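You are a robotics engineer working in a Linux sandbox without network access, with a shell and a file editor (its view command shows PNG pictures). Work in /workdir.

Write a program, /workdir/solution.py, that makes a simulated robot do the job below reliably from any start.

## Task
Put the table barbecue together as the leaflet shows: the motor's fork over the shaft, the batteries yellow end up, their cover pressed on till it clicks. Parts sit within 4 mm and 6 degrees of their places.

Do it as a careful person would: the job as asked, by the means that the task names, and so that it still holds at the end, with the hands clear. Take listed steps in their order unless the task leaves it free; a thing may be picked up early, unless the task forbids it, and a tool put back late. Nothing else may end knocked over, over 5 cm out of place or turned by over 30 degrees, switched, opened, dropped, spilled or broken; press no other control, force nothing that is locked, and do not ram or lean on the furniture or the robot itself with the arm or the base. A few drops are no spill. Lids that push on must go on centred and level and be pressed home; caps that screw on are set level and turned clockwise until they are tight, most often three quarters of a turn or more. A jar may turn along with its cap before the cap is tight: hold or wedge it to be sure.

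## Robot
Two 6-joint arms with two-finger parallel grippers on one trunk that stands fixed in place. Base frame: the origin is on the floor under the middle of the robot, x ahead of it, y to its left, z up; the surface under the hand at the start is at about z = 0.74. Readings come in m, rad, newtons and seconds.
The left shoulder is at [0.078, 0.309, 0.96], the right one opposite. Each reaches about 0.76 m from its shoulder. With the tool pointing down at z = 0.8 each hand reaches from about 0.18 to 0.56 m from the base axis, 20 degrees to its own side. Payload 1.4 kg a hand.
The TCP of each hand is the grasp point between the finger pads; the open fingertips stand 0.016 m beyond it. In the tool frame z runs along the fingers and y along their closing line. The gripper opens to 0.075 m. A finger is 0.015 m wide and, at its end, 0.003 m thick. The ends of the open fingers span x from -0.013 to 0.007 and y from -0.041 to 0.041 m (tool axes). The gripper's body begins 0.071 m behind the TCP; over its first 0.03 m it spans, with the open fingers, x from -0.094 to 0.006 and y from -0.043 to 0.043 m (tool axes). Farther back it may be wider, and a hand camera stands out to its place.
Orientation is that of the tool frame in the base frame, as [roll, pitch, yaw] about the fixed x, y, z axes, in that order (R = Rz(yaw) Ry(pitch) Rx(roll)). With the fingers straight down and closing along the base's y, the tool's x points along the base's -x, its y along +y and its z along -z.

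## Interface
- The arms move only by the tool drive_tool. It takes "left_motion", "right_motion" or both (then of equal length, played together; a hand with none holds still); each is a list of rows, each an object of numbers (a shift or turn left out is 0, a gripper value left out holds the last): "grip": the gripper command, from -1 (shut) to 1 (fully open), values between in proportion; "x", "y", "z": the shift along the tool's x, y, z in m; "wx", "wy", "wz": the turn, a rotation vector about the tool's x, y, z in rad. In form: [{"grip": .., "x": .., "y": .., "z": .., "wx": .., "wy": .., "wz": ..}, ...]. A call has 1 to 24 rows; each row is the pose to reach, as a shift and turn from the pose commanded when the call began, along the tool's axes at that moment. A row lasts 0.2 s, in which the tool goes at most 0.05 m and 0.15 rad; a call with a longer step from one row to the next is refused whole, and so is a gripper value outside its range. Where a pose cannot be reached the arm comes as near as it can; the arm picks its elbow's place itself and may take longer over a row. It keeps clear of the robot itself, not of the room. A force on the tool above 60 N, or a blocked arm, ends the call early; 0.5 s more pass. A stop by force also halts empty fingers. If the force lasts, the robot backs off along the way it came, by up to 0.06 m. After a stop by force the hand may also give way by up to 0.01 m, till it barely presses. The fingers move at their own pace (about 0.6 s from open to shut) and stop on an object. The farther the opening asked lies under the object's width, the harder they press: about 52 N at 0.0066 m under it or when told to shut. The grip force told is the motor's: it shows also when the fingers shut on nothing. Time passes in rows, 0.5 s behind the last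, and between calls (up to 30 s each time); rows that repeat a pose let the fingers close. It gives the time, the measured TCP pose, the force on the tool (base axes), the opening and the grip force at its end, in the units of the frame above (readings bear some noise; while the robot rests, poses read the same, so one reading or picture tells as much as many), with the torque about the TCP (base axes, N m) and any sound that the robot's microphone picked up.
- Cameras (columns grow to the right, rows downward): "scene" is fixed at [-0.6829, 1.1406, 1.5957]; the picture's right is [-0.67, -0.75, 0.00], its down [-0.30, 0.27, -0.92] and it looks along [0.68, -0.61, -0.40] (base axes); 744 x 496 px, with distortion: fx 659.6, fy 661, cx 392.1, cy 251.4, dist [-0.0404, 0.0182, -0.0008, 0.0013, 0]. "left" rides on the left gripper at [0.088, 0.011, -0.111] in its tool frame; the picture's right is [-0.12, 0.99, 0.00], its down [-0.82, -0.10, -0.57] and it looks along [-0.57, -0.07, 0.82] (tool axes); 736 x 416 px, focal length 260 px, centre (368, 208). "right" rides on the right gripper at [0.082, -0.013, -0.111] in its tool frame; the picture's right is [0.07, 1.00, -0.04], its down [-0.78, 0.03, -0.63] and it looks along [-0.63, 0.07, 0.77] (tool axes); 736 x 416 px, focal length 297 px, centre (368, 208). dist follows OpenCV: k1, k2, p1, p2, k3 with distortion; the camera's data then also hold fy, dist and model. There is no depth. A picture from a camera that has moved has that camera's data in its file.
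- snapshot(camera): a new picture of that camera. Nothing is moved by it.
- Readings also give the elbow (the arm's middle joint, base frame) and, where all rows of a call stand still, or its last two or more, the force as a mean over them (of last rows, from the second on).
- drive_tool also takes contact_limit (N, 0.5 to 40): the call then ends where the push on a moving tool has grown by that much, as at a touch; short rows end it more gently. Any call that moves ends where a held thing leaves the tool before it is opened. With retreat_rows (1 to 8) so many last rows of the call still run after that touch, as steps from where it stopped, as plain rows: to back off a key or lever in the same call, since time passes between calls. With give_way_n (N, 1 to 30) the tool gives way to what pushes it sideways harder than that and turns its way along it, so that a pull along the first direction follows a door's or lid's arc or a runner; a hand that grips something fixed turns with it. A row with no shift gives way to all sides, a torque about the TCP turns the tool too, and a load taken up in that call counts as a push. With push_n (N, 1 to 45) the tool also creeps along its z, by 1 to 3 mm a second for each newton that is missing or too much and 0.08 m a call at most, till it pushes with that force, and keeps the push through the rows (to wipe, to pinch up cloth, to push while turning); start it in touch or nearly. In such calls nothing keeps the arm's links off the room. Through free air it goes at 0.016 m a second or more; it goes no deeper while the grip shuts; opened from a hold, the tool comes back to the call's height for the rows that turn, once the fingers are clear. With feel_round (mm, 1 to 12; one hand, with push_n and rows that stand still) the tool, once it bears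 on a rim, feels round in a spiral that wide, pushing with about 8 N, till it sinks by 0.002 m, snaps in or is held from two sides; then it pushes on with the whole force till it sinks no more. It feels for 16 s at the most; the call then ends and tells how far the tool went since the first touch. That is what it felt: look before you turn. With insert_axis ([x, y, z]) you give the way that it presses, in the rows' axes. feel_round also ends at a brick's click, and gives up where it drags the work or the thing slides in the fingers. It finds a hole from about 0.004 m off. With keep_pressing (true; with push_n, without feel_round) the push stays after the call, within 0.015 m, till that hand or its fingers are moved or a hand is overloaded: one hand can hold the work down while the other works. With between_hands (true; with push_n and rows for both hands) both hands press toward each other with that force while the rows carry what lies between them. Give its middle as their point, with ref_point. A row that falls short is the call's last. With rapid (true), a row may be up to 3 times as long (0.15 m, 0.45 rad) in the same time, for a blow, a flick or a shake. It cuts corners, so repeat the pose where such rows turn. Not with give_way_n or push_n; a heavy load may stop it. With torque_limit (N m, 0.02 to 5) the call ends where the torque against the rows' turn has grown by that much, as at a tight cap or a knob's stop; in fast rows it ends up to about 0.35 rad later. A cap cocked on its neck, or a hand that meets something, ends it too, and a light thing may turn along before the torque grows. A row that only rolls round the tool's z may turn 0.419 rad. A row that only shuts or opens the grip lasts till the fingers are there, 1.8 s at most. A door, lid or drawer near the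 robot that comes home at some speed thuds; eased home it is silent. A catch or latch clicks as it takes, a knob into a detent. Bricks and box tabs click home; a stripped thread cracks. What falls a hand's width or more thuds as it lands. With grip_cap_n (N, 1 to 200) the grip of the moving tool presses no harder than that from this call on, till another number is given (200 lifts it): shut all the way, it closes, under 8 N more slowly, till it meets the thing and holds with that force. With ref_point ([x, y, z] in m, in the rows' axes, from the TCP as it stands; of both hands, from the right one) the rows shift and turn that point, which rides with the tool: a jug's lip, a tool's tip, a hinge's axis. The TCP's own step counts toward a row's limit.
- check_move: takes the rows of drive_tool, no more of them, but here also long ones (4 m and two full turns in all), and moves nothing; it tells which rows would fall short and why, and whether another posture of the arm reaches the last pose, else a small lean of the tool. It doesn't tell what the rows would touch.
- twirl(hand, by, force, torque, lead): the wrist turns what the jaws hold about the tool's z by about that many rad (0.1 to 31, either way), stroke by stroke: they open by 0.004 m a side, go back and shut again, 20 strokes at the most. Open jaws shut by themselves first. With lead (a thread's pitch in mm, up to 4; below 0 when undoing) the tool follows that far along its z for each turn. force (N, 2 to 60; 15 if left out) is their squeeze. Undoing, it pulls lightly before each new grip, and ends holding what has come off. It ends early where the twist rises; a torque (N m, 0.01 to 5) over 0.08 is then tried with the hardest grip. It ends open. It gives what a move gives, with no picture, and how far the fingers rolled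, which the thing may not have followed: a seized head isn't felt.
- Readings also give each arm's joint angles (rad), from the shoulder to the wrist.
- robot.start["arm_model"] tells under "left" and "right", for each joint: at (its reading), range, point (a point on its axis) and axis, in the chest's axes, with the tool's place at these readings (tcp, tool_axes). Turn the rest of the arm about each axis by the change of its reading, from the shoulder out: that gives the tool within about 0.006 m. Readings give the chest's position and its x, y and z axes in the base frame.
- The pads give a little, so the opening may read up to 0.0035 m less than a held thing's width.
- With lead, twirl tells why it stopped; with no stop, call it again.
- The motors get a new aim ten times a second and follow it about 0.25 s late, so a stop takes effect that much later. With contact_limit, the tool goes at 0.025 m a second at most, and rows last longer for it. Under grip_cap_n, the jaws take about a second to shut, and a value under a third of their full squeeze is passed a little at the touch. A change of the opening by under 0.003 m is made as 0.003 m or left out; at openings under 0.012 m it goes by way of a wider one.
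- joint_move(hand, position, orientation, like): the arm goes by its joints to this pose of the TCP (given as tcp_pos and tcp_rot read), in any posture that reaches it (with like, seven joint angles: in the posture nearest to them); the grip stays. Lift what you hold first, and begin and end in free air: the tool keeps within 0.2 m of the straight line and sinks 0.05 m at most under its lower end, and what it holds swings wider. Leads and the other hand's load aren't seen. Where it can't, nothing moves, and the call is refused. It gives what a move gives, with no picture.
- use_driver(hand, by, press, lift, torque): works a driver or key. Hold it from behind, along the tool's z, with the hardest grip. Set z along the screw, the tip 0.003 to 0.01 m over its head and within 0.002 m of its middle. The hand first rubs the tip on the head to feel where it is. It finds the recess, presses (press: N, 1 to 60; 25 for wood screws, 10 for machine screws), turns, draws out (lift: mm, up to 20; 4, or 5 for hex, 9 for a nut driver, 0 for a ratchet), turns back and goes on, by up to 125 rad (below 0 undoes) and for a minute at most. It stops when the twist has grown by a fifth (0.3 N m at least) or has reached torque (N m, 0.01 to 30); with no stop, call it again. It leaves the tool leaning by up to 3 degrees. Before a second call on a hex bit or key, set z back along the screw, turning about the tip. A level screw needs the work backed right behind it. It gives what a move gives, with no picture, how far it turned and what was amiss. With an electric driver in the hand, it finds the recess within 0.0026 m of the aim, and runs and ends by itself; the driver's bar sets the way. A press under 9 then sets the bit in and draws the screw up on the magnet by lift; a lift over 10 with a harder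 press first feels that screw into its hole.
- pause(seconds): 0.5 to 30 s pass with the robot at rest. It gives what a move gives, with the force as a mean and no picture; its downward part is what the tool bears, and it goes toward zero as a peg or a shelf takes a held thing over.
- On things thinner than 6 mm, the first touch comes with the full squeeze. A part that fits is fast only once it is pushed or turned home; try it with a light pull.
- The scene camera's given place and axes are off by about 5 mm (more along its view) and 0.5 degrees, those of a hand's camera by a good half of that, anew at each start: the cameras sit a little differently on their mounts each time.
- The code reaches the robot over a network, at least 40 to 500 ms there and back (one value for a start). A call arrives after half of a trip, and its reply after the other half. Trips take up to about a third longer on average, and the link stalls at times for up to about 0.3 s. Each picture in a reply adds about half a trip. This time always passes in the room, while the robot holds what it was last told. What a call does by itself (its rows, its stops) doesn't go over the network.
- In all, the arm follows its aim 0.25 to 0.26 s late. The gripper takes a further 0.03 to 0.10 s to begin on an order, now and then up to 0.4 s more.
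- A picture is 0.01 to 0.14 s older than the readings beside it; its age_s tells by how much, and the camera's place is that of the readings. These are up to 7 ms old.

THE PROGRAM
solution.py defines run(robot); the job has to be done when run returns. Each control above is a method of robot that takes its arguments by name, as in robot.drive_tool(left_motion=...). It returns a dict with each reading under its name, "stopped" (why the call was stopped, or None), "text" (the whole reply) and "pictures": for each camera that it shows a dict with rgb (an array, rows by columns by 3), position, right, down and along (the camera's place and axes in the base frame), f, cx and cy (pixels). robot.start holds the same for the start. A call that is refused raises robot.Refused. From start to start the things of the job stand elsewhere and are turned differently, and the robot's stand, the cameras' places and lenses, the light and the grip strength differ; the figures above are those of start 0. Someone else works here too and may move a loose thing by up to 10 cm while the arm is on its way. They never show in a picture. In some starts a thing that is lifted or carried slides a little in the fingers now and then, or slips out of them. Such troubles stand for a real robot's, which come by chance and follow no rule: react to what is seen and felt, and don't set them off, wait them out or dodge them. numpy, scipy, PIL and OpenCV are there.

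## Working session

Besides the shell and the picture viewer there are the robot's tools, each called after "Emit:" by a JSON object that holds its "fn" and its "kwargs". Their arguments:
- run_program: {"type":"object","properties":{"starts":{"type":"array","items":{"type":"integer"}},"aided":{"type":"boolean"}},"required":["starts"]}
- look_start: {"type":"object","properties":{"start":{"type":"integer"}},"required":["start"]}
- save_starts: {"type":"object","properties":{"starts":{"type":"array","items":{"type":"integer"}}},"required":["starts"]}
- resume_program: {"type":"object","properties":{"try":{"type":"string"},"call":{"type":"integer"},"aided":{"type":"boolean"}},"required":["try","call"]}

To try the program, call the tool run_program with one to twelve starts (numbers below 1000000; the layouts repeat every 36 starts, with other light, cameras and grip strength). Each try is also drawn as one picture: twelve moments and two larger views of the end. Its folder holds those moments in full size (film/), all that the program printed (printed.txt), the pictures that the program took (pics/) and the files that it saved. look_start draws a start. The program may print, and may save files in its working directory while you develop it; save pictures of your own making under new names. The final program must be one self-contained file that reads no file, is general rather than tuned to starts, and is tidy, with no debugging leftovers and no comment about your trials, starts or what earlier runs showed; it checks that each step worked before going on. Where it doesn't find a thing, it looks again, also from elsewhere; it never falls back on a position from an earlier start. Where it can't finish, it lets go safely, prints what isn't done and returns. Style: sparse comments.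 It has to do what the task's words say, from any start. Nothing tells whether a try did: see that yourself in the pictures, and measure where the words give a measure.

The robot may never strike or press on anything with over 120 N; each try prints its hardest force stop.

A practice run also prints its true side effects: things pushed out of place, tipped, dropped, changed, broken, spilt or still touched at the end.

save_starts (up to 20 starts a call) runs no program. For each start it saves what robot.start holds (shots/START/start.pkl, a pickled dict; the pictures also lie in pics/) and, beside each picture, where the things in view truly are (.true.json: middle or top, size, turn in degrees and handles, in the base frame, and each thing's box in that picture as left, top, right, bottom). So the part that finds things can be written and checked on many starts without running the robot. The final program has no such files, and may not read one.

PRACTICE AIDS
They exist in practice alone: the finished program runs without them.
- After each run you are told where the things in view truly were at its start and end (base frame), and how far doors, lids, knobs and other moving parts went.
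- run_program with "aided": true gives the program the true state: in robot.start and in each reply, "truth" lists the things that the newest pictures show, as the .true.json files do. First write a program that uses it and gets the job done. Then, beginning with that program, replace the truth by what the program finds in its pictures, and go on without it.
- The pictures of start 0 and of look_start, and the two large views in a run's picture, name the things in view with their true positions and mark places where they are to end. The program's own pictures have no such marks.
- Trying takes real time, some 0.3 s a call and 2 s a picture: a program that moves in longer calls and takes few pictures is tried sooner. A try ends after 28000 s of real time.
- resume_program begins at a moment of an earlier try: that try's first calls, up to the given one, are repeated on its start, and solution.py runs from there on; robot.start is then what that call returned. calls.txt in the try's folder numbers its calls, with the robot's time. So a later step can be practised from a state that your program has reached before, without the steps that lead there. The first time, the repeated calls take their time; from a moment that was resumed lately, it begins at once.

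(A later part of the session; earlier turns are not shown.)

```bash
cd /workdir && cat src/i_job.py
```

```text
from g_plan import *  # build: drop


# ---------------------------------------------------------------- handling the parts

CREEP = sigmas(0.4, 0.1, 0.4, 0.15, 0.8, 0.15)
OFFSETS = np.transpose(combinations(*[np.arange(-3.2, 3.3, 0.4) * MM] * 2))
ALL_BUT_GUARD = set(range(len(STEPS) - 1))
PATIENCE = 45


class Handler(Planner):
    """Takes, carries, drags and seats things, and checks each move."""

    def base(self, step):
        return self.all(MOTOR)[0] if STEPS[step][0] in (BATTERY, COVER) else self.trough

    def seat(self, step):
        base, seat = self.base(step), self.seat_on_trough(step)
        if base is not self.trough:
            seat = inv(self.seat_on_trough(self.parts.index(base))) @ seat
        return base.at @ seat

    def off_seat(self, step):
        off = twist_between(np.eye(4), inv(self.seat(step)) @ self.parts[step].at)
        return off * [1, 1, 1, STEPS[step][0] not in (SHAFT, SPIT), 1, STEPS[step][0] is not BATTERY]

    def in_seat(self, step):
        """Whether a part is in its seat, anywhere within the play that it has there."""
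        off = np.abs(self.off_seat(step))
        off[:2] = (off[:2] - self.parts[step].kind.slack).clip(0)
        return bool(norm(off[:3]) < 0.0033 and norm(off[3:]) < 6 * DEG)

    def approach(self, arm, thing, grip, opening, short=0, rise=0):
        """Brings the jaws to a pose on the thing, looking on the way."""
        planned = thing.at @ grip
        thing.tried.append(planned)
        self.park(self.other(arm))
        self.hover(arm, planned)
        for back in [0.03] * (3 if opening > WIDEST else 1) + [short]:
            view = self.look(arm)
            seen = self.track(view, thing)
            if seen is False:
                raise Lost(thing)
            if seen is None and len(thing.tried) < 6:
                thing.tried += [planned] * 2
                raise Trouble(f"the {thing.kind.name} is hidden from the {arm.side} hand")
            self.mind_twins([view], thing)
            change = twist_between(planned, thing.at @ grip)
            if norm(change[:3]) > 0.012 or norm(change[3:]) > 8 * DEG:
                thing.tried.pop()
                raise Lost(thing) if norm(change[:3]) > 0.02 else Trouble(f"the {thing.kind.name} has moved")
            if arm.solve(shift(z=np.array([0, rise])) @ thing.at @ grip)[1].min() < 0:
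                raise Trouble(f"the {thing.kind.name} is out of the {arm.side} arm's reach")
            if back > short:
                arm.jaws(opening)
            arm.trim()
            arm.move(self.stand_off(arm, thing.at @ grip, back, opening), 0.008)

    def grasp(self, arm, thing, hold):
        kind = thing.kind
        self.approach(arm, thing, self.grips(kind)[hold], self.opening(kind, hold), rise=self.lift(thing))
        blocked = norm(arm.miss[:3]) > 0.007
        if not blocked:
            try:
                arm.jaws(0)
            except Trouble:
                blocked = True
        print('  width', arm.width, 'miss', arm.miss / sigmas(1, 1, 1, 1, 1, 1))  # dev
        empty = arm.width < 0.001
        gripped = -0.0035 < arm.width - kind.holds.widths[hold] * self.scale < 0.002
        if blocked or empty or not gripped:
            arm.jaws(self.opening(kind, hold))
            arm.move(self.stand_off(arm, arm.at, 0.03, arm.width))
            raise Lost(thing) if empty else Trouble(f"the {kind.name} was not gripped well")

    def take(self, arm, thing, hold, like):
        kind, grip = thing.kind, self.grips(thing.kind)[hold]
        note(f'{kind.name.split()[-1]}:{arm.side[0]}{hold}@{kind.holds.rows[hold, 4]:.0f}')  # dev
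        thing.local = thing.local @ kind.turns[like]
        self.grasp(arm, thing, hold)
        offset = twist_between(np.eye(4), inv(arm.at) @ thing.at @ grip)
        print('  offset', offset / sigmas(1, 1, 1, 1, 1, 1))  # dev
        centred = nudged(np.eye(4), offset * [1, 0, 1, 0, 1, 0])
        lift = shift(z=self.lift(thing))
        thing.origins.append((thing.parent, thing.local))
        thing.attach(arm, arm.at @ centred @ inv(grip), sigmas(1.2, 0.6, 1.2, 0.6, 0.8, 0.6))
        arm.hold(thing)
        self.track_load(self.look(arm), thing, carried=False)
        arm.held_at, lifted = thing.local, lift @ thing.at
        arm.move(lift @ arm.aim, 0.008)
        self.watch(arm)
        if thing.at[2, 3] < lifted[2, 3] - 0.003:
            arm.trim()
            arm.move(self.within_reach(arm, shift(*(lifted - thing.at)[:3, 3]) @ arm.at), 0.004)

    def preview(self, arm, tool):
        """Looks at the trough from where a load that hides it is going to be held."""
        self.park(self.other(arm))
        self.travel(arm, self.within_reach(arm, shift(z=0.08) @ tool), 0.065)
        if not self.track(self.look(arm), self.trough):
            raise Lost(self.trough)

    def watch(self, arm, base=None):
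        """Looks at how the load sits in the hand, and at what it is to go on. If that has been
        found again twice and still does not show, it is the load that hides it."""
        view = self.look(arm)
        arm.held.loosen(CREEP)
        if base is not None and not self.track(view, base):
            base = self.trough if base.rides_on(self.trough) else base
            fit = self.fit(view, base)
            if fit.length > 150 and fit.score < base.kind.plain and arm.alarms < 2:
                arm.alarms += 1
                raise Lost(base)
        self.track_load(view, arm.held)

    def bring_over(self, arm, tool):
        """Goes to a pose by way of a height at which the load has room all round."""
        tools = shift(z=np.arange(6) * 0.01) @ tool
        angles, spare = arm.solve(tools)
        gaps = self.clearance(arm, angles, arm.width, self.load_of(arm))
        roomy = np.argmax(gaps.clip(0, 0.017).round(3) * (spare > 0.02))
        self.travel(arm, tools[roomy])
        if roomy:
            arm.trim()
            arm.move(tools[roomy], 0.004)
            arm.move(tools[0], 0.006)

    def lower(self, arm, place, start, end):
        """Lets the load down over a place until it bears; tells how high over it that is."""
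        lag = 0
        for height in np.r_[np.arange(start - 0.002, end + 0.001, -0.004), end]:
            arm.move(shift(z=height) @ place @ inv(arm.held.local), 0.003)
            print('  down', round(height / MM), arm.miss / sigmas(1, 1, 1, 1, 1, 1), arm.force)  # dev
            if arm.miss[2] > np.clip(lag + 0.0018, 0.0028, 0.006):
                break
            lag = arm.miss[2]
        return arm.held.at[2, 3] - place[2, 3]

    def leeway(self, arm, entry, attempt):
        """How high over its seat a load may bear and still count as in. Later on it need only be
        past the rim, and at last it may also have slid in the fingers unseen."""
        kind = arm.held.kind
        if kind is COVER:
            return 0.0032 if attempt < 2 else 0.0036
        caught = np.clip(entry - (0.003 if kind is SHAFT else 0.01), 0.004, 0.01)
        slid = min(entry - 0.003, LONGEST_SLIDE) - arm.slide if entry > 0.02 else 0
        return max([0.004, caught, slid][:attempt // 2 + 1])

    def insert(self, arm, base, seat, entry):
        """Lets the load into a seat on `base`. Where it lands on the rim, it is lifted and tried
        at the likeliest spot that is left."""
        thing, rim = arm.held, entry * self.scale
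        stretch = np.maximum(thing.kind.slack / 0.0018, 1)
        chances = np.exp(-0.5 * (norm(OFFSETS, axis=1) / 0.0013) ** 2)
        lip = 0.007 if thing.kind is COVER else rim

        def tool(aside, height):
            if not self.can_lay(arm, base.at @ seat, entry):
                raise Trouble(f"the {thing.kind.name}'s seat is out of reach")
            return self.within_reach(arm, base.at @ seat @ shift(*aside, height) @ inv(thing.local))

        def off():
            return twist_between(np.eye(4), inv(base.at @ seat) @ thing.at)

        self.bring_over(arm, tool((0, 0), rim + 0.02))
        for attempt in range(16):
            aside = OFFSETS[chances.argmax()] * stretch
            base.loosen(0.5 * RATTLED * (attempt > 0))
            for height in (0.012, 0.007, 0.003)[attempt > 0:]:
                if attempt % 2 == 0 and height > 0.003:
                    self.watch(arm, base)
                if attempt == 0 or height == 0.003:
                    arm.trim()
                arm.move(tool(aside, rim + height), 0.004)
                print('  over', aside / MM, off() / sigmas(1, 1, 1, 1, 1, 1), 'miss', arm.miss / sigmas(1, 1, 1, 1, 1, 1), arm.force)  # dev
            chances *= 1 - 0.8 * np.exp(-0.5 * (norm(OFFSETS - off()[:2] / stretch, axis=1) / 0.0006) ** 2)
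            height = self.lower(arm, base.at @ seat @ shift(*aside), rim, min(0, -arm.slide))
            if height < self.leeway(arm, entry, attempt):
                self.watch(arm, base)
                print('  lowered', (off() / sigmas(1, 1, 1, 1, 1, 1)).round(1))  # dev
                if off()[2] < self.leeway(arm, entry, attempt) and norm(off()[3:]) < 4 * DEG:
                    return
            note('x')  # dev
            rim = lip = max(lip, min(height, rim + 0.004, entry + LONGEST_SLIDE))
            arm.move(tool(aside, rim + 0.012), 0.008)
        raise Trouble(f"the {thing.kind.name} does not go into its seat")

    def centre(self, arm, step):
        """Shifts a load that has much play in its seat to the middle of it."""
        for _ in range(3):
            *aside, height = self.off_seat(step)[:3]
            if norm(aside * (arm.held.kind.slack > 0.002)) < 0.001:
                break
            note('c')  # dev
            arm.move(self.seat(step) @ shift(z=0.006) @ inv(arm.held.local), 0.003)
            arm.trim()
            self.lower(arm, self.seat(step), 0.005, min(height, 0.002))
            self.watch(arm, self.base(step))
            print('  centred', self.off_seat(step) / sigmas(1, 1, 1, 1, 1, 1))  # dev

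    def release(self, arm, thing, parent, place, deviations):
        """Opens the jaws a little and draws them away. The thing rests level with the place."""
        arm.held, thing.fallen = None, parent is self.table and place[2, 2] < 0.9
        thing.attach(parent, nudged(place, twist_between(place, thing.at) * (PUSHED > 0)), deviations)
        arm.jaws(arm.width + 0.008)
        self.withdraw(arm)

    def withdraw(self, arm):
        tool = arm.at
        arm.move(self.within_reach(arm, shift(z=0.028) @ tool), 0.008)
        self.hover(arm, tool)

    def suppose_seated(self, step):
        thing, slack = self.parts[step], self.parts[step].kind.slack
        off = self.off_seat(step)[:2].clip(-slack / 2, slack / 2)
        play = np.abs(self.seat_on_trough(step)[:2, :2]) @ slack / MM
        thing.attach(self.base(step), self.seat(step) @ shift(*off), sigmas(*(0.6 * play), 0.5, 0.4, 0.3, 0.6))

    def looks_seated(self, views, step):
        """Whether the pictures show a part in its seat; None if they cannot show it."""
        self.suppose_seated(step)
        for view in views:
            self.track(view, self.base(step))
        self.mind_jolt(views, self.parts[step])
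        seen = [self.observe(view, self.parts[step]) for view in views]
        print('  end', self.parts[step].kind.name, seen, (self.off_seat(step) / sigmas(1, 1, 1, 1, 1, 1)).round(1))  # dev
        if any(one is not None for one in seen):
            return any(seen) and self.in_seat(step)

    def check(self, views, step):
        """Makes sure that a part is in its seat; in doubt, by closer looks from more and more sides."""
        thing, closer = self.parts[step], []
        middle = apply(self.seat(step), thing.kind.shape.middle * self.scale)
        for sides in ((0.8, -0.8), (-1.6, 0, 1.6), ()):
            if self.looks_seated(views, step) is not False:
                break
            if not sides:
                self.done.discard(step)
                thing.fallen = True
                raise Lost(thing)
            note('?')  # dev
            self.suppose_seated(step)
            views = closer = closer + self.look_at(middle, 0.2, sides)
        if thing.kind is GRATE and self.docked:
            self.mind_stray(step, 0.0018 if self.done == {step} else 0.003)

    def check_rods(self, kind, spots, reach, limit):
        """Looks closely at spots along the shaft, where it shows best if a rod lies off lengthwise."""
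        shaft = self.all(SHAFT)[0].at
        views = [self.look_at(shaft[:3, 3] + self.trough.at[:3, :3] @ [x, 0, 0.02], 0.15, [0], yaw_of(shaft))[0]
                 for x in spots]
        for view in views:
            self.track(view, self.trough)
        for step in [step for step in self.done if STEPS[step][0] is kind]:
            self.mind_brass(views, self.parts[step], reach, self.off_seat(step)[0])
            print('  cog', self.off_seat(step) / sigmas(1, 1, 1, 1, 1, 1))  # dev
            self.mind_stray(step, limit)

    def mind_stray(self, step, limit):
        """Has a part with much play seated anew if it lies too far from the middle of its seat."""
        strayed = norm(self.off_seat(step)[:2] * (self.parts[step].kind.slack > 0.002))
        if strayed > limit + 0.0007 * self.recentred.count(step) and np.isfinite(self.plan_direct(step)[0]):
            note(f'stray{step}:{strayed / MM:.1f}')  # dev
            self.recentred.append(step)
            self.done.discard(step)

    def put(self, arm, step):
        thing, base = self.parts[step], self.base(step)
        self.insert(arm, base, inv(base.at) @ self.seat(step), thing.kind.entry)
        if thing.kind in (GRATE, SHAFT, SPIT):
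            self.centre(arm, step)
        self.done.add(step)
        self.latched |= thing.kind is COVER and arm.clicked
        self.shaken |= thing.kind is MOTOR or self.done == ALL_BUT_GUARD or self.off_seat(step)[2] > 0.0045
        self.release(arm, thing, base, self.seat(step), JOLTED)
        self.check([self.look(arm)], step)
        thing.tried.clear()
        if thing.kind is SHAFT:
            near_end = np.copysign(0.11, apply(inv(base.at), arm.foot)[0])
            self.check_rods(SHAFT, [near_end], 0.014, 0.004)

    def put_back(self, arm):
        thing, (parent, local) = arm.held, arm.held.origins[-1]
        note('back')  # dev
        *aside, height = thing.at[:3, 3] - (parent.at @ local)[:3, 3]
        if norm(aside) < 0.005 and height < self.lift(thing) - 0.008:
            self.lower(arm, parent.at @ local, height, 0)
        elif parent is self.table:
            return self.set_down(arm, parent.at @ local)
        else:
            self.insert(arm, parent, local, thing.kind.entry if parent.rides_on(self.trough) else thing.kind.lift)
        self.release(arm, thing, parent, parent.at @ local, JOLTED)

    def set_down(self, arm, spot):
        thing, height = arm.held, arm.held.kind.lift + 0.002
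        if not self.can_lay(arm, spot, height):
            spot = self.plan_spot(arm, spot, thing.kind.lies[:1])
        if spot is None:
            raise Trouble(f"there is no place for the {thing.kind.name}")
        self.travel(arm, self.within_reach(arm, shift(z=height + 0.006) @ spot @ inv(thing.local)))
        self.watch(arm)
        arm.trim()
        self.lower(arm, spot, height, -0.001)
        self.release(arm, thing, self.table, spot, STANDING)
        if self.track(self.look(arm), thing) is False:
            raise Lost(thing)

    def let_go(self, arm):
        """Lays the load on the table nearby, any way up, or else on the place that it came from."""
        kind, (parent, local) = arm.held.kind, arm.held.origins[0]
        lies = kind.lies + [shift(z=-kind.shape.low[2])]
        self.set_down(arm, self.plan_spot(arm, arm.held.at, lies, otherwise=parent.at @ local))

    def press(self, step):
        """Presses on a seated part with the fingertips, ever harder, till it clicks."""
        cost, arm, touch = self.plan_press(step)
        self.presses += 1
        if not np.isfinite(cost):
            raise Trouble("no hand can press on the cover")
        self.approach(arm, self.trough, touch, 0.024, 0.008)
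        start, arm.clicked = arm.at, False
        for force in (6, 14, 22, 28, 34, 40, 45, 45):
            arm.push(force)
            print('  press', force, twist_between(start, arm.at) / sigmas(1, 1, 1, 1, 1, 1), arm.force, tru('cover', 'trough'))  # dev
            if arm.clicked or start[2, 3] - arm.at[2, 3] > 0.02:
                break
        self.latched, self.shaken = arm.clicked, True
        note(f'press{force}{"!" if arm.clicked else "?"}')  # dev
        arm.move(start, 0.003)
        self.withdraw(arm)
        self.check([self.look(arm)], step)

    def pull(self, thing):
        """Slides a part into reach under a fingertip, and tells whether there was a way to."""
        plan = self.plan_pull(thing)
        if plan is None:
            return False
        arm, tool, way = plan
        note(f'pull{thing.kind.name}{arm.joints_for(tool)[0].round(1)}{way.round(3)}')  # dev
        touch, thing.pulls = inv(thing.at) @ tool, thing.pulls + 1
        self.approach(arm, thing, inv(thing.at) @ shift(z=0.008) @ tool, WIDEST)
        arm.trim()
        pressed = shift(z=-0.006) @ thing.at @ touch
        arm.move(pressed, 0.003)
        print('  pressed', arm.miss / sigmas(1, 1, 1, 1, 1, 1), arm.force)  # dev
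        thing.attach(self.table, shift(*way) @ thing.at, STANDING + PUSHED * [0.7, 0.7, 0, 0, 0, 3])
        arm.move(shift(*way) @ pressed, 0.005)
        print('  pulled', arm.miss / sigmas(1, 1, 1, 1, 1, 1), arm.force)  # dev
        self.withdraw(arm)
        view = self.look(arm)
        self.mind_slide(view, thing, np.linspace(-way / 8, -way, 8), 60)
        if not self.track(view, thing):
            raise Lost(thing)
        return True

    def drag(self, path):
        """Slides the trough along a way as far as one grip takes it; tells whether to its end."""
        plan = self.plan_trough_grip(path)
        if plan is None:
            raise Trouble("no hand can move the trough")
        arm, hold, reach = plan
        note(f'drag:{arm.side[0]}{reach}/{len(path)}>{yaw_of(path[-1]) / DEG:.0f}')  # dev
        self.grasp(arm, self.trough, hold)
        offset, self.shaken = inv(self.trough.at) @ arm.at, bool(self.done)
        self.trough.attach(arm, self.trough.at, STANDING)
        try:
            arm.follow(arm.solve(path[:reach] @ offset)[0], pace=0.2)
            self.trough.tried.clear()
            arm.move(arm.at, 0.004)
        finally:
            self.release(arm, self.trough, self.table, path[reach - 1], STANDING + PUSHED / 2)
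        if not self.track(self.look(arm), self.trough):
            raise Lost(self.trough)
        return reach == len(path)


# ---------------------------------------------------------------- the job

COVERED_BY = {GRATE: SPIT, REST: SPIT, SHAFT: BATTERY, MOTOR: BATTERY, BATTERY: COVER, SPIT: GUARD}
COVER_STEP = [kind for kind, _, _ in STEPS].index(COVER)


class Job(Handler):
    def __init__(self, robot):
        super().__init__(robot)
        self.done, self.missing, self.errands, self.recentred = set(), [], [], []
        self.arrived = self.docked = self.shaken = self.latched = False
        self.presses = 0

    def take_stock(self):
        self.survey()
        self.trough, self.parts = self.all(TROUGH)[0], []
        for kind, _, _ in STEPS:
            self.parts.append(next(thing for thing in self.all(kind) if thing not in self.parts))
        self.mark_table()

    def carry(self, arm, step, hold, like, errand):
        """Takes up a part. What is to be done with it is tried in turn till the hand is free."""
        self.errands = [errand, self.put_back, self.put_back]
        self.done.discard(step)
        self.take(arm, self.parts[step], hold, like)

    def move_aside(self, step, keep_off=()):
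        plan = self.plan_shift(step, keep_off)
        if plan is not None:
            arm, hold, like, spot = plan
            note('aside')  # dev
            self.carry(arm, step, hold, like, partial(self.set_down, spot=spot))
        return plan is not None

    def bring_trough(self, step):
        """Works toward a place for the trough where the hands reach all its seats, and tells
        whether there was anything to do."""
        path, barring = self.plan_drag([k for k in range(step, len(STEPS) if step else 1)
                                        if k not in self.done], DRAG_COST * (1 + 2 * self.arrived))
        if barring:
            swept = [(TROUGH.shape, stand @ pose(np.eye(3) * self.scale)) for stand in path]
            if not self.move_aside(self.parts.index(barring[0]), swept):
                raise Trouble(f"the {barring[0].kind.name} is in the trough's way")
        elif len(path) > 1:
            self.arrived = self.drag(path) and step > 0
        else:
            self.docked = step > 0
        return bool(barring) or len(path) > 1

    def review(self):
        """Checks the parts that are in place and can still be reached."""
        views = self.look_at(apply(self.trough.body[1], TROUGH.shape.middle), 0.26)
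        if not sum(bool(self.track(view, self.trough)) for view in views):
            raise Lost(self.trough)
        placed = [STEPS[step][0] for step in self.done]
        for step in sorted(self.done):
            if COVERED_BY.get(STEPS[step][0]) not in placed:
                self.check(views, step)
        self.shaken = False
        if self.done == ALL_BUT_GUARD:
            self.check_rods(SPIT, (0.045, -0.02), 0.007, 0.0025)

    def look_again(self, thing):
        """Looks whether a thing and its neighbours are still where they were."""
        views = self.look_at(thing.at[:3, 3], 0.26)
        for other in self.things:
            if other.parent is self.table and norm(other.at[:3, 3] - thing.at[:3, 3]) < 0.15:
                seen = [self.track(view, other) for view in views]
                if False in seen and not any(seen):
                    raise Lost(other)

    def take_easiest(self, step):
        """Gives a step that one of the like parts which is easiest to take."""
        open_steps = [k for k in range(len(STEPS)) if STEPS[k][0] is STEPS[step][0] and k not in self.done]
        other = min(open_steps, key=lambda k: self.taking(self.parts[k]) + 0.5 * (k != step))
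        self.parts[step], self.parts[other] = self.parts[other], self.parts[step]

    def advance(self, step):
        """Does the next thing that a step needs."""
        thing = self.parts[step]
        easiest = min(self.seat_costs(arm, step).min() for arm in self.arms)
        remote = easiest > HOPELESS_COST if self.docked else step or easiest > DRAG_COST
        if remote and self.bring_trough(step):
            return
        if self.shaken:
            return self.review()
        if thing.kind is SHAFT and step + 1 in self.done and self.move_aside(step + 1):
            return
        if thing.kind is BATTERY:
            self.take_easiest(step)
            thing = self.parts[step]
        unsteady = thing.kind in (BATTERY, MOTOR) or thing.at[2, 2] < 0.9
        if self.taking(thing) > (HOPELESS_COST + 2 if unsteady else PULL_COST) + thing.pulls and self.pull(thing):
            return
        cost, arm, hold, like = self.plan_direct(step)
        print(' cost', round(cost, 1), round(easiest, 1))  # dev
        regrip = REGRIP_COST + RESCUE * thing.fallen if thing.parent is self.table else 2 * HOPELESS_COST
        if cost > easiest + regrip and self.move_aside(step):
            return
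        if not np.isfinite(cost):
            if easiest < HOPELESS_COST and self.pull(thing) or self.bring_trough(step):
                return
            self.look_again(thing)
            raise Trouble(f"no hand can bring the {thing.kind.name} to its seat")
        if thing.kind in (GRATE, GUARD) and not thing.rides_on(self.trough):
            self.preview(arm, self.seat(step) @ self.grips(thing.kind)[hold])
        self.carry(arm, step, hold, like, partial(self.put, step=step))

    def recover(self, thing):
        """Finds a thing again. It may have gone with what it rests on, or fallen."""
        base = thing.parent
        if isinstance(base, Thing) and not thing.fallen:
            views = self.look_at(apply(base.body[1], base.kind.shape.middle), 0.32)
            if not sum(bool(self.track(view, base)) for view in views):
                return self.recover(base)
            if False not in [self.track(view, thing) for view in views]:
                return
            thing.fallen = True
        steps = [step for step, part in enumerate(self.parts) if part.rides_on(thing) and thing.fallen]
        self.done -= set(steps)
        likely = [thing.at] + [self.seat(step) for step in steps[:1]]
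        self.search(thing, likely + [parent.at @ local for parent, local in thing.origins[-1:]])
        if steps and self.in_seat(steps[0]):
            self.suppose_seated(steps[0])
            self.done, thing.fallen = self.done | set(steps), False
        self.shaken |= bool(self.done) and (bool(steps) or thing is self.trough)
        self.docked &= thing is not self.trough

    def act(self):
        """Does the one thing that is most urgent, and tells whether there was any."""
        busy = [arm for arm in self.arms if arm.held]
        if self.missing:
            self.recover(self.missing[-1])
            self.missing.pop()
        elif busy:
            self.park(self.other(busy[0]))
            self.errands[0](busy[0])
        elif COVER_STEP in self.done and not self.latched and self.presses < 3:
            self.press(COVER_STEP)
        elif len(self.done) < len(STEPS):
            self.advance(min(set(range(len(STEPS))) - self.done))
        else:
            return False
        return True

    def take_in(self, trouble):
        """Takes note of what has gone wrong."""
        note(f'[{trouble} #{len(LOG)}]')  # dev
        if not isinstance(trouble, Lost):
            self.errands = self.errands[1:] or [self.let_go]
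            return
        thing = trouble.thing
        if thing.parent in self.arms:
            thing.parent.held, thing.fallen = None, True
            thing.attach(self.table, shift(z=self.level - thing.at[2, 3]) @ thing.at, JOLTED)
        self.missing.append(thing)

    def work(self):
        self.take_stock()
        most, idle = 0, 0
        while idle < PATIENCE:
            try:
                if not self.act():
                    return
            except Trouble as trouble:
                idle += 10 if self.missing and not isinstance(trouble, Lost) else 2
                self.take_in(trouble)
            most, idle = max(most, len(self.done)), 0 if len(self.done) > most else idle + 1
        raise Trouble("the job makes no headway")

    def wind_up(self):
        """Frees the hands, draws them back, and says what is left undone."""
        for arm in sorted(self.arms, key=lambda one: bool(one.held)):
            for chore in [self.let_go] * bool(arm.held) + [self.park]:
                try:
                    chore(arm)
                except Trouble as trouble:
                    print(f"While clearing up: {trouble}.")
        left = [kind.name for step, (kind, _, _) in enumerate(STEPS) if step not in self.done]
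        left += ["the cover's click"] * (not self.latched)
        print(f"Not done: {', '.join(left)}." if left else "The barbecue is put together.")


def run(robot):
    job = Job(robot)
    try:
        job.work()
    except Trouble as trouble:
        print(f"Stopped: {trouble}.")
    job.wind_up()
```

```bash
cd /workdir && cat src/f_find.py
```

```text
from e_room import *  # build: drop


# ---------------------------------------------------------------- the table from above

CELL, MAP_CORNER, MAP_SIZE = 0.004, np.array([0.05, -0.95]), (260, 450)


def cells(points):
    whole = np.rint((points[..., :2] - MAP_CORNER) / CELL).astype(np.int32)
    return whole.clip(0, np.subtract(MAP_SIZE, 1))


def patch(image, points, value):
    cv2.fillConvexPoly(image, cv2.convexHull(cells(points)[:, ::-1].astype(np.int32)), value)


def least_on(image, poses, points):
    """For each pose, the map's least value under the points."""
    least = np.full(len(poses), np.inf)
    for point in points:
        least = np.minimum(least, image[tuple(cells(poses[:, :2, :3] @ point + poses[:, :2, 3]).T)])
    return least


def footprint(points, spacing=0.014):
    """The lowest of the points over each small square."""
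    points = points[np.argsort(points[:, 2])]
    return points[np.unique(np.rint(points[:, :2] / spacing), axis=0, return_index=True)[1]]


# ---------------------------------------------------------------- finding things

KIT = (TROUGH, SPIT_RACK, GRATE, LEAFLETS[0], REST_RACK, MOTOR, GUARD, CRADLE, COVER, BATTERY, BATTERY)
LOOKOUTS = np.array([(-0.75, 0.1, -0.1, -0.12, 0, 0), (-0.65, 0.12, -0.1, -0.1, 0, 1.8),
                     (-0.35, 0.62, -0.75, -0.15, 0, 0), (-0.05, -0.03, 0.2, -0.08, 0, 0),
                     (0.3, 0.62, -0.75, -0.15, 0, 0), (0.85, 0.12, -0.1, -0.1, 0, -1.75)])


def distinct(poses, merits, shape, count):
    """The best of the poses, leaving out those that are much like a better one."""
    poses, chosen = poses[np.argsort(-merits)], []
    while len(poses) and len(chosen) < count:
        chosen.append(poses[0].copy())
        poses = poses[norm(poses[:, :3, 3] - poses[0, :3, 3], axis=1)
                      + shape.extent * norm(poses[:, :3, :3] - poses[0, :3, :3], axis=(1, 2)) > 0.022]
    return np.array(chosen)


class Finder(Room):
    """Searches pictures for things whose places are not known."""

    def look_round(self, aside=0.0):
        """Pictures of the whole table, from both hands and the scene camera."""
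        views = []
        for arm in self.arms:
            self.park(self.other(arm))
            mirror = np.sign(arm.foot[1])
            for angles in (LOOKOUTS + [0, 0, 0, 0, 0, aside]) * [mirror, 1, 1, 1, 1, mirror]:
                self.travel(arm, arm.links(angles)[2], None if arm.held else 0.004)
                views.append(self.look(arm))
        return views + [self.look()]

    def look_at(self, target, distance, sides=(0.8, -0.8), along=None):
        """Pictures of a place, by the hand that is nearer or empty. The sides count from the line
        out from that arm, or from a line `along` a given heading."""
        arm = min(self.arms, key=lambda one: norm(target - one.foot) + 0.2 * bool(one.held))
        self.park(self.other(arm))
        radial = np.arctan2(*(target - arm.foot)[1::-1])
        heading = radial if along is None else radial + wrap(along - radial, np.pi)
        return [self.visit(arm, target, heading + side, 1.0, distance) for side in sides]

    def unexplained(self, view, known):
        """The part of a picture that shows neither the robot nor one of the known things."""
        clear = self.restored(view).clear.copy()
        for thing in known:
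            for hull in thing.kind.shape.hulls:
                view.blank(apply(thing.body[1], hull), 1)
        clear, view.clear = view.clear, clear
        return clear

    def places(self, kind, lie=np.eye(4), centre=(0, 0), radius=2.0, heights=0):
        """Batches of level poses all over the table or a part of it, close enough for a search."""
        step = np.interp(kind.shape.extent, (0.03, 0.15, 0.2), (0.006, 0.012, 0.016))
        period = kind.period if abs(lie[2, 2]) > 0.9 else 2 * np.pi
        yaws = np.linspace(0, period, int(period * kind.shape.extent / step / 1.2) + 1, endpoint=False)
        x, y, z = combinations(np.arange(0.13, 1, step), np.arange(-0.95, 0.95, step), heights)
        spots = shift(x, y, z + self.level)[(np.hypot(x - 0.06, np.abs(y) - 0.3) < 0.85)
                                            & (np.hypot(x - centre[0], y - centre[1]) < radius)]
        for some in np.array_split(spots, len(spots) * len(yaws) // 40000 + 1):
            yield (some[:, None] @ pose(rz(yaws))).reshape(-1, 4, 4)

    def lying(self, lie):
        return pose(lie[:3, :3], lie[:3, 3] * self.scale)

    def landings(self, kind, centre, radius):
        """Poses that a fallen part may have come to rest in, on the table or on other things."""
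        ground = np.zeros(MAP_SIZE, np.float32)
        hulls = [apply(thing.body[1], hull) for thing in self.things for hull in thing.kind.shape.hulls]
        for hull in sorted(hulls, key=lambda corners: corners[:, 2].max()):
            patch(ground, hull, hull[:, 2].max() - self.level)
        slopes = np.linspace(-1, 1, 41) ** 3 if kind.shape.extent > 0.1 else np.zeros(1)
        for lie in map(self.lying, kind.lies):
            for places in self.places(kind, lie, centre, radius):
                heights = np.full((len(places), len(slopes)), -1, np.float32)
                for point in footprint(apply(lie, kind.shape.probes * self.scale), 0.008):
                    under = ground[tuple(cells(apply(places, [point])[:, 0]).T)]
                    heights = np.maximum(heights, under[:, None] + np.float32(point[0] * slopes - point[2]))
                best = (heights + 0.004 * np.abs(slopes)).argmin(1)
                rise = heights[np.arange(len(best)), best]
                propped = shift(z=rise) @ places @ pose(ry(np.arctan(slopes[best])))
                yield np.r_[places, propped[rise > 0.002]] @ lie

    def candidates(self, views, known, shape, batches, doubt, count):
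        """The poses that the edges in the pictures speak for most, and how much."""
        masks = [self.unexplained(view, known) for view in views]

        def merits(poses):
            total, sight = sum(sweep(view, mask, shape, poses.reshape(-1, 4, 4), self.scale)
                               for view, mask in zip(views, masks))
            return (total / np.sqrt(sight + 0.7)).reshape(poses.shape[:-2])

        def net(poses):
            """Lines that run on past a thing's ends are not its edges."""
            beyond = merits(poses @ shift(2 * shape.extent * np.array([[1], [-1]])))
            return merits(poses) - 0.8 * beyond.max(0).clip(0)

        poses, rough = np.zeros((0, 4, 4)), []
        for batch in batches:
            rough = np.r_[rough, merits(batch)]
            best = np.argsort(-rough)[:8000]
            poses, rough = np.r_[poses, batch][best], rough[best]
        poses = distinct(poses, net(poses), shape, 15 * count)
        for share in (2, 1):
            trials = nudged(poses[:, None], SCATTER[:40] * share * doubt)
            poses = trials[np.arange(len(poses)), merits(trials).argmax(1)]
        poses = distinct(poses, net(poses), shape, count)
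        return zip(poses, net(poses))

    def trial_fit(self, view, shape, at, doubt, tries):
        """Fits a shape near a supposed pose, without believing anything yet."""
        slope = self.table.slope() - lever(at[:3, 3] - self.restored(view).eye) @ view.frame.slope()
        slope[:3, 0] -= at[:3, 3] - view.eye
        spread = slope @ self.belief.spread @ slope.T + np.diag(doubt ** 2)
        return fit_shape(view, shape, at, spread, self.scale, [t.body for t in self.things], tries)

    def appraise(self, views, shape, at, doubt, tries=20):
        """How well the best pictures bear out a supposed pose, and the pose as they have it."""
        probes = apply(at, shape.probes * self.scale)
        sizes = [view.shows(probes).mean() * view.f / norm(at[:3, 3] - view.eye) for view in views]
        fits = [self.trial_fit(views[k], shape, at, doubt, tries) for k in np.argsort(sizes)[-5:]]
        weights = np.sqrt([fit.length for fit in fits])
        shares = weights * [fit.score for fit in fits] / (weights.sum() + 4)
        return shares.sum(), nudged(at, twist_between(at, fits[shares.argmax()].at) * (doubt > 0))

    def occupied(self, kind, at):
        """Whether a known thing of that kind already stands at the pose."""
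        return any((kind.shape.distance(apply(inv(thing.at) @ at, kind.shape.probes), 0.01) < 0.006).mean() > 0.6
                   for thing in self.all(kind))

    def find(self, views, kind, shape, poses, fallen=False, likely=()):
        """The pose that is borne out best by all the pictures, with its score. The farther it is
        from the likely ones, the less that counts."""
        known, results = self.all(kind) if fallen else self.things, []
        doubt = np.repeat([0.002, 0.003 / shape.extent], 3) * [1, 1, fallen, fallen, fallen, 1]
        found = list(self.candidates(views, known, shape, poses, doubt, 20 if fallen else 10))
        for at, merit in found + [(at, found[0][1]) for at in likely]:
            score, at = self.appraise(views, shape, at, doubt)
            away = min((norm(at[:3, 3] - other[:3, 3]) for other in likely), default=0.15)
            score = (score - 0.25 * (away - 0.15)) * (not self.occupied(kind, at))
            results.append((score + 0.3 * merit, score, at))
        self.results = results  # dev
        print('  find', kind.name, max(results, key=lambda r: r[0])[2][:3, 3] * 1000, np.array(sorted([r[:2] for r in results])[::-1][:4]).ravel(), np.array([r[1] for r in results[len(found):]]))  # dev
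        return max(results, key=lambda result: result[0])[1:]

    def confirm(self, views, thing, tries=40):
        probes = apply(thing.body[1], thing.kind.shape.probes)
        shares = np.array([self.restored(view).shows(probes).mean() for view in views])
        views = [views[k] for k in np.argsort(-shares) if shares[k] > 0.4]
        views = [view for view in views if self.observe(view, thing, tries=tries)]
        self.mind_twins(views, thing)
        for part in [t for t in self.things if t.rides_on(thing) and thing.kind is not TROUGH]:
            if part.kind is SHAFT:
                self.mind_brass(views, part, 0.024)
            elif thing.kind in STOCK and part is not thing:
                self.mind_offset(views[:8], part)
                print('  racked', part.kind.name, part.local[:3, 3] / MM / self.scale)  # dev

    def find_trough(self, views):
        """The arms' faults are not known yet, so each picture is searched by itself."""
        fits = [(view, self.trial_fit(view, TROUGH.shape, at, PUSHED, 150)) for view in views
                for at, _ in self.candidates([view], [], TROUGH.shape,
                                             self.places(TROUGH, heights=(-0.03, 0, 0.03)), PUSHED / 3, 3)]
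        view, fit = max(fits, key=lambda one: one[1].score * one[1].length / (one[1].length + 500))
        if fit.over(TROUGH.plain):
            at = pose(rz(yaw_of(fit.at)), (*fit.at[:2, 3], self.level))
            trough = self.add(TROUGH, at, STANDING + 8 * PUSHED)
            self.accept(view, trough, fit, *self.expect(view, trough))
            self.confirm(views, trough, 300)
        return fit.over(TROUGH.plain)

    def find_leaflet(self, views):
        """The leaflet's size is its own. A few sizes are searched for, then those near to each."""
        results = []
        for kinds in np.reshape(LEAFLETS, (3, 5)):
            at = self.find(views, kinds[2], kinds[2].shape, self.places(kinds[2]))[1]
            results += [(*self.appraise(views, kind.shape, at, PUSHED, 60), kind) for kind in kinds]
        score, at, kind = max(results, key=lambda result: result[0])
        print('  leaflet', np.array([r[0] for r in results]), at[:3, 3])  # dev
        if score > kind.plain:
            self.add(kind, at, STANDING)
        return score > kind.plain

    def look_closer(self, kind, at):
        """Pictures of a place from three sides, from higher up than all that is still to be found."""
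        self.unknown = max(one.shape.high[2] for one in KIT[KIT.index(kind):])
        views = []
        for side in (-1.1, 0, 1.1):
            with suppress(Trouble):
                views += self.look_at(apply(at, kind.shape.middle), 0.26, [side])
        self.unknown = 0.0
        return views

    def find_new(self, views, kind, fallen=False):
        """Tells whether a thing of a kind was found. In doubt it looks closer at the likeliest place."""
        def best(views):
            poses = self.landings(kind, (0, 0), 2) if fallen else self.places(kind)
            return self.find(views, kind, shape, poses, fallen)

        if kind is TROUGH or kind in LEAFLETS:
            return self.find_trough(views) if kind is TROUGH else self.find_leaflet(views)
        shape = kind.shape.joined([(part.shape, shift(*np.multiply(place, MM)))
                                   for part, place, _ in STOCK.get(kind, ())])
        score, at = best(views)
        if score < kind.plain + 0.04:
            note(f'closer:{kind.name}{score:.2f}')  # dev
            views = views + self.look_closer(kind, at)
            score, at = best(views)
        if score < kind.plain - 0.04:
            return False
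        thing = self.add(kind, at, STANDING + PUSHED + JOLTED * fallen)
        thing.fallen = fallen
        self.confirm(views, thing)
        return True

    def survey(self):
        """Finds the whole kit. Where a thing does not show, it looks again from elsewhere."""
        for arm in self.arms:
            self.look(arm)
        views, asides = self.look_round(), [0.2, -0.2]
        for kind in KIT:
            while not (self.find_new(views, kind)
                       or not asides and len(kind.lies) > 1 and self.find_new(views, kind, True)):
                if not asides and kind in LEAFLETS:
                    break
                if not asides:
                    raise Trouble(f"the {kind.name} is not to be found")
                note(f'again:{kind.name}')  # dev
                views = views[-13:] + self.look_round(asides.pop())

    def search(self, thing, likely):
        """Looks for a thing around where it was, and then all over the table."""
        group, kind = [t for t in self.things if t.rides_on(thing)], thing.kind
        shape, centre = self.whole(thing, [t for t in group if t is not thing]), thing.at[:3, 3]
        centre = np.r_[centre[:2], self.level + 0.03]
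        for arm in self.arms:
            if arm.at[2, 3] < self.level + 0.2:
                self.travel(arm, self.within_reach(arm, shift(z=self.level + 0.21 - arm.at[2, 3]) @ arm.at))
        self.things = [t for t in self.things if t not in group]
        self.unknown = kind.shape.high[2] * (not thing.fallen)
        try:
            views = self.look_at(centre, 0.32, (0.8, 0, -0.8))
            for radius, margin in ((0.22, 0.08), (2, 0), (2, -0.04)):
                finds = []
                for fallen in {thing.fallen, thing.fallen or len(kind.lies) > 1}:
                    poses = (self.landings(kind, centre, min(radius, 0.6)) if fallen
                             else self.places(kind, centre=centre, radius=radius))
                    finds.append((*self.find(views, kind, shape, poses, fallen, likely), fallen))
                score, at, fallen = max(finds, key=lambda found: found[0] - 0.1 * found[2])
                if score > kind.plain + margin:
                    thing.fallen = fallen
                    break
                views = views[:3] + self.look_round(0.2 * (len(views) > 3))
            else:
                raise Trouble(f"the {kind.name} is not to be found")
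        finally:
            self.things, self.unknown = self.things + group, 0.0
        note(f'found{(twist_between(thing.at, at) / sigmas(1, 1, 1, 1, 1, 1)).round().astype(int)}')  # dev
        thing.attach(self.table, at, STANDING + PUSHED + 2 * JOLTED * thing.fallen)
        self.confirm(views, thing)
        if thing.fallen:
            thing.loosen(JOLTED)
            self.confirm(self.look_at(thing.at[:3, 3], 0.2), thing, 200)
        if kind in (SHAFT, SPIT):
            thing.local = thing.local @ pose(rx(-np.arctan2(*thing.at[2, 1:3])))
        elif kind is BATTERY and abs(thing.at[2, 2]) < 0.9:
            thing.local = thing.local @ pose(rz(np.arctan2(*thing.at[2, 1::-1])))
```

```bash
cd /workdir && cat src/c_view.py && ls runs | tail -30 && ls dev
```

```text
from a_geom import *  # build: drop


# ---------------------------------------------------------------- pictures

BINS = 12


class View:
    """One picture with its edge points, and for each direction the nearest one to each pixel."""

    def __init__(self, picture, camera):
        rgb = np.ascontiguousarray(picture["rgb"])
        self.f = float(picture["f"])
        self.centre = np.array([picture["cx"], picture["cy"]]) - 0.5
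        if picture.get("dist") is not None:
            ideal = np.array([[self.f, 0, self.centre[0]], [0, self.f, self.centre[1]], [0, 0, 1]])
            lens = ideal.copy()
            lens[1, 1] = picture.get("fy", self.f)
            maps = cv2.initUndistortRectifyMap(lens, np.asarray(picture["dist"], float), None,
                                               ideal, rgb.shape[1::-1], cv2.CV_32FC1)
            rgb = cv2.remap(rgb, *maps, cv2.INTER_CUBIC, borderMode=cv2.BORDER_REPLICATE)
        self.rgb, self.camera = rgb, camera
        self.height, self.width = rgb.shape[:2]
        self.clear = np.zeros(rgb.shape[:2], np.uint8)
        self.clear[3:-3, 3:-3] = 1
        self.nearest = self.hints = None

    def lab(self):
        return cv2.GaussianBlur(cv2.cvtColor(self.rgb / np.float32(255), cv2.COLOR_RGB2Lab), (0, 0), 0.6)

    def find_edges(self):
        lab = self.lab()
        gx = cv2.Sobel(lab, cv2.CV_32F, 1, 0, scale=1 / 8)
        gy = cv2.Sobel(lab, cv2.CV_32F, 0, 1, scale=1 / 8)
        tensor = np.dstack([(gx * gx).sum(2), (gx * gy).sum(2), (gy * gy).sum(2)])
        xx, xy, yy = tensor.transpose(2, 0, 1)
        size = np.sqrt((xx + yy + np.hypot(xx - yy, 2 * xy)) / 2)
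        xx, xy, yy = cv2.GaussianBlur(tensor, (0, 0), 1.0).transpose(2, 0, 1)
        floor = max(0.9, 1.7 * np.median(size))
        row, col = np.nonzero((size > floor) & (self.clear > 0))
        xx, xy, yy, here = xx[row, col], xy[row, col], yy[row, col], size[row, col]
        angle = np.arctan2(2 * xy, xx - yy) / 2
        across = np.c_[np.cos(angle), np.sin(angle)]
        pixel = np.c_[col, row]
        ahead, behind = between(size, pixel + across), between(size, pixel - across)
        straight = np.hypot(xx - yy, 2 * xy) / (xx + yy)
        peak = (here > ahead) & (here >= behind) & (straight > 0.45)
        offset = (ahead - behind)[peak] / (2 * (2 * here - ahead - behind)[peak])
        self.edge = np.r_[[[-1e4, -1e4]], pixel[peak] + offset[:, None] * across[peak]]
        self.strength = np.r_[0, here[peak] ** 2 / (here[peak] ** 2 + (1.4 * floor) ** 2)]
        row, col, angle = row[peak], col[peak], angle[peak]
        self.nearest = np.zeros((BINS, self.height, self.width), np.min_scalar_type(len(self.edge)))
        for k in range(BINS):
            index = np.nonzero(np.abs(wrap(angle - k * np.pi / BINS, np.pi)) < 19 * DEG)[0]
            if len(index):
                empty = np.ones((self.height, self.width), np.uint8)
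                empty[row[index], col[index]] = 0
                labels = cv2.distanceTransformWithLabels(empty, cv2.DIST_L2, 3,
                                                         labelType=cv2.DIST_LABEL_PIXEL)[1]
                self.nearest[k] = np.r_[0, index + 1][labels]

    def find_hints(self):
        """For each direction, at half size: how much nearer an edge is than is usual thereabouts."""
        if self.nearest is None:
            self.find_edges()
        pixels = np.dstack(np.meshgrid(np.arange(0, self.width, 2), np.arange(0, self.height, 2)))
        hints = []
        for found in self.nearest[:, ::2, ::2]:
            near = self.strength[found] * np.exp(-((self.edge[found] - pixels) ** 2).sum(2) / 18)
            hints.append(near - cv2.GaussianBlur(near, (0, 0), 8))
        self.hints = np.rint(np.multiply(hints, 100)).astype(np.int8)

    @property
    def eye(self):
        return self.camera[:3, 3]

    def project(self, points):
        p = (points - self.eye) @ self.camera[:3, :3]
        return self.f * p[..., :2] / np.maximum(p[..., 2:], 1e-3) + self.centre, p[..., 2]

    def index(self, pixels):
        whole = np.clip(np.rint(pixels), 0, [self.width - 1, self.height - 1]).astype(int)
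        return whole[..., 1], whole[..., 0]

    def shows(self, points):
        pixels, depth = self.project(points)
        return (self.clear[self.index(pixels)] > 0) & (depth > 0.02)

    def blank(self, corners, margin=0):
        """Leaves out the part of the picture that a convex body covers."""
        depth = self.project(corners)[1] - 0.015
        i, j = np.nonzero((depth > 0)[:, None] & (depth <= 0))
        cuts = corners[i] + (corners[j] - corners[i]) * (depth[i] / (depth[i] - depth[j]))[:, None]
        pixels = self.project(np.r_[corners[depth > 0], cuts])[0]
        if len(pixels):
            hull = cv2.convexHull(np.rint(pixels).astype(np.int32))
            cv2.fillConvexPoly(self.clear, hull, 0)
            if margin:
                cv2.polylines(self.clear, [hull], True, 0, 2 * margin)

    def blank_balls(self, centres, radii):
        for pixel, depth, radius in zip(*self.project(centres), radii):
            if depth > radius:
                cv2.circle(self.clear, np.rint(pixel).astype(int), int(self.f * radius / depth), 0, -1)


def between(image, pixels):
    low = np.floor(pixels).astype(int)
    (x, y), (u, v) = low.T, (pixels - low).T
    return ((image[y, x] * (1 - u) + image[y, x + 1] * u) * (1 - v)
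            + (image[y + 1, x] * (1 - u) + image[y + 1, x + 1] * u) * v)


def thinned(index, most):
    step = max(1.0, len(index) / most)
    return index[np.arange(0, len(index) - 0.5, step).astype(int)], step


def visible_edges(view, shape, at, scale, others=(), most=500):
    """Indices and places of the shape's edge points that nothing hides."""
    eye = apply(inv(at), view.eye) / scale
    points = shape.outline(eye)
    index, sparse = thinned(np.nonzero(view.shows(apply(at, points * scale)))[0], 4 * most)
    index = index[~shape.hides(eye, points[index])]
    for other, other_at in others:
        into = inv(other_at)
        start, ends = apply(into, view.eye), apply(into @ at, points[index] * scale)
        near = norm(np.cross(unit(ends - start), other.middle - start), axis=1) < other.extent
        if near.any():
            near[near] = other.hides(start, ends[near], 0.4 * MM)
            index = index[~near]
    index, sparser = thinned(index, most)
    return index, points[index] * scale, shape.length[index] * scale * sparse * sparser


def match(view, poses, points, tangents, lengths, width):
    """For many poses at once: the edge points' misses in pixels, slopes, weights and lengths."""
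    if view.nearest is None:
        view.find_edges()
    seen = inv(view.camera) @ poses
    axes = seen[:, :3, :3].transpose(0, 2, 1)
    arm, tangent = points @ axes, tangents @ axes
    p = arm + seen[:, None, :3, 3]
    depth = np.maximum(p[..., 2:], 0.01)
    flat = p[..., :2] / depth
    along = tangent[..., :2] - flat * tangent[..., 2:]
    stretch = np.hypot(along[..., 0], along[..., 1]) + 1e-9
    nx, ny = -along[..., 1] / stretch, along[..., 0] / stretch
    pixels = view.f * flat + view.centre
    direction = np.rint(np.arctan2(ny, nx) * BINS / np.pi).astype(int) % BINS
    found = view.nearest[(direction, *view.index(pixels))]
    gap = view.edge[found] - pixels
    miss = gap[..., 0] * nx + gap[..., 1] * ny
    aside = gap[..., 0] * ny - gap[..., 1] * nx
    weight = view.strength[found] * np.exp(-0.5 * ((miss / width) ** 2 + (aside / (width + 1)) ** 2))
    zoom = view.f / depth[..., 0]
    push = np.stack([nx, ny, -nx * flat[..., 0] - ny * flat[..., 1]], -1) * zoom[..., None]
    slope = np.concatenate([push, np.cross(arm, push)], -1) @ both(view.camera[:3, :3]).T
    return miss, slope, weight, lengths * stretch * zoom


class Fit:
    """A fitted pose, how well the picture fixes it, and the share of its edges that were found."""

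    def __init__(self, at, information=np.zeros((6, 6)), pull=np.zeros(6), score=0.0, length=0.0):
        self.at, self.information, self.pull = at, information, pull
        self.score, self.length, self.evidence = score, length, (score - 0.25) * length

    def over(self, score):
        return bool(self.length > 50 and self.score > score)


PER_PIXEL = 0.15
SCATTER = np.random.default_rng(0).normal(size=(600, 6)).clip(-2.2, 2.2)
SCATTER[0] = 0


def fit_shape(view, shape, guess, spread, scale, others=(), tries=60):
    """Fits the shape's edges from many starts around a guess whose covariance is `spread`."""
    spread = spread + np.eye(6) * 1e-10
    prior = block_diag(inv(spread), 1)  # a seventh value swells the round solids
    twists = np.c_[SCATTER[:tries] @ np.linalg.cholesky(spread).T, np.zeros(tries)]
    stages = [(130, (5, 4, 3, 2, 1.5)), (300, (1.5, 1.2, 1)), (700, (1, 0.8, 0.7, 0.7))]
    at = guess
    for (most, widths), keep in zip(stages, (max(4, tries // 8), 1, 1)):
        index, points, lengths = visible_edges(view, shape, at, scale, others, most)
        if len(index) < 8:
            return Fit(guess)
        swell = shape.ragged * (points - shape.points[index] * scale)
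        for width in widths:
            poses = nudged(guess, twists[:, :6])
            miss, slope, weight, length = match(view, poses, points + twists[:, 6:, None] * swell,
                                                shape.tangent[index], lengths, width)
            slope = np.dstack([slope, (slope[..., :3] @ poses[:, :3, :3] * swell).sum(-1)])
            weighted = (slope * (weight * length * PER_PIXEL / max(1, width) ** 2)[..., None])
            information = weighted.mT @ slope
            pull = (weighted * miss[..., None]).sum(1)
            score = (weight * length).sum(1) / length.sum(1)
            merit = (score * np.clip(np.median(length.sum(1)) / 12, 12, 60)
                     - 0.25 * ((twists @ prior) * twists).sum(1))
            twists = twists + np.linalg.solve(information + prior,
                                              (pull - twists @ prior)[..., None])[..., 0]
        order = np.argsort(-merit)[:keep]
        best = order[0]
        twists, at = twists[order], poses[best]
    known = np.c_[information[best], pull[best]]
    known = known[:6] - np.outer(known[:6, 6], known[6]) / (known[6, 6] + 1)
    return Fit(at, known[:, :6], known[:, 7], score[best], length[best].sum())


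ASPECTS = unit(np.array([p for p in product(range(-2, 3), repeat=3) if 2 in np.abs(p)]))


@cache
def sketch(shape, aspect):
    """A few edge points and their directions, spread evenly over the shape as seen from one side."""
    eye = shape.middle + 0.45 * ASPECTS[aspect]
    points = shape.outline(eye)
    lengths = shape.length * norm(np.cross(shape.tangent, ASPECTS[aspect]), axis=1)
    along = np.cumsum(lengths * ~shape.hides(eye, points))
    index = np.searchsorted(along, along[-1] * (np.arange(48) + 0.5) / 48)
    return np.float32(points[index].T), np.float32(shape.tangent[index].T)


def sweep(view, unexplained, shape, poses, scale):
    """For a great many poses: how much speaks for each, and the share of it that is in sight."""
    if view.hints is None:
        view.find_hints()
    middles = apply(poses, shape.middle[None] * scale)[:, 0]
    pixels, depth = view.project(middles)
    inside = np.nonzero((depth > 0.1) & (np.abs(pixels - view.centre) < view.centre + 20).all(1))[0]
    seen = np.float32(inv(view.camera) @ poses[inside])[:, :3]
    aspects = (((view.eye - middles[inside])[:, None] @ poses[inside, :3, :3])[:, 0] @ ASPECTS.T).argmax(1)
    result = np.zeros((2, len(poses)))
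    for aspect in np.unique(aspects):
        points, tangents = sketch(shape, aspect)
        group = np.nonzero(aspects == aspect)[0]
        for some in np.array_split(group, len(group) // 2000 + 1):
            axes = seen[some, :, :3].reshape(-1, 3)
            p = (axes @ (points * np.float32(scale))).reshape(len(some), 3, -1) + seen[some, :, 3:]
            t = (axes @ tangents).reshape(p.shape)
            flat = p[:, :2] / np.maximum(p[:, 2:], 0.01)
            along = t[:, :2] - flat * t[:, 2:]
            direction = np.rint(np.arctan2(along[:, 0], -along[:, 1]) * (BINS / np.pi)).astype(int)
            row, col = view.index(view.f * flat.mT + np.float32(view.centre))
            counts = unexplained[row, col]
            hints = view.hints[direction % BINS, row // 2, col // 2]
            result[:, inside[some]] = (hints * counts).mean(1) / 100, counts.mean(1)
    return result
043_start311
043_start312
043_start313
043_start314
043_start315
044_start315
045_start316
045_start317
045_start318
045_start319
045_start320
045_start321
045_start348
045_start351
046_start319
047_start222
047_start223
047_start224
047_start319
048_start322
048_start323
048_start324
048_start325
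048_start326
048_start327
048_start328
048_start329
049_start324
050_start159
050_start324
ax.py
ax2.py
ax3.py
ba.pkl
ba.py
ba0.py
ba2.py
ba3.py
bt.py
build.py
c.py
ca.py
ce.py
cg.py
crop.py
cv.py
e1.py
e2.py
e3.py
ed.py
endoff.py
ends.txt
ends48.txt
eo.py
ff.py
fitg.py
ft.py
hook.py
inj.py
kin.py
kin20.pkl
lay.py
leaf.pkl
leaf.py
lv.py
md.py
meas.py
mk.py
mock.py
mont.py
mv.py
o.sh
old
params.json
pm.py
r0.py
r1.py
r2.py
r3.py
r4.py
r5.py
r6.py
r7.py
r8.py
r9.py
refine.py
rel.py
replay.py
rp.py
sf.py
sl.py
so.py
so2.py
so3.py
so4.py
stiff.py
stuck.py
sv.py
t1.py
t2.py
tr.py
truth.py
unused.py
v.py
v.sh
vz.py
xlib.py
```

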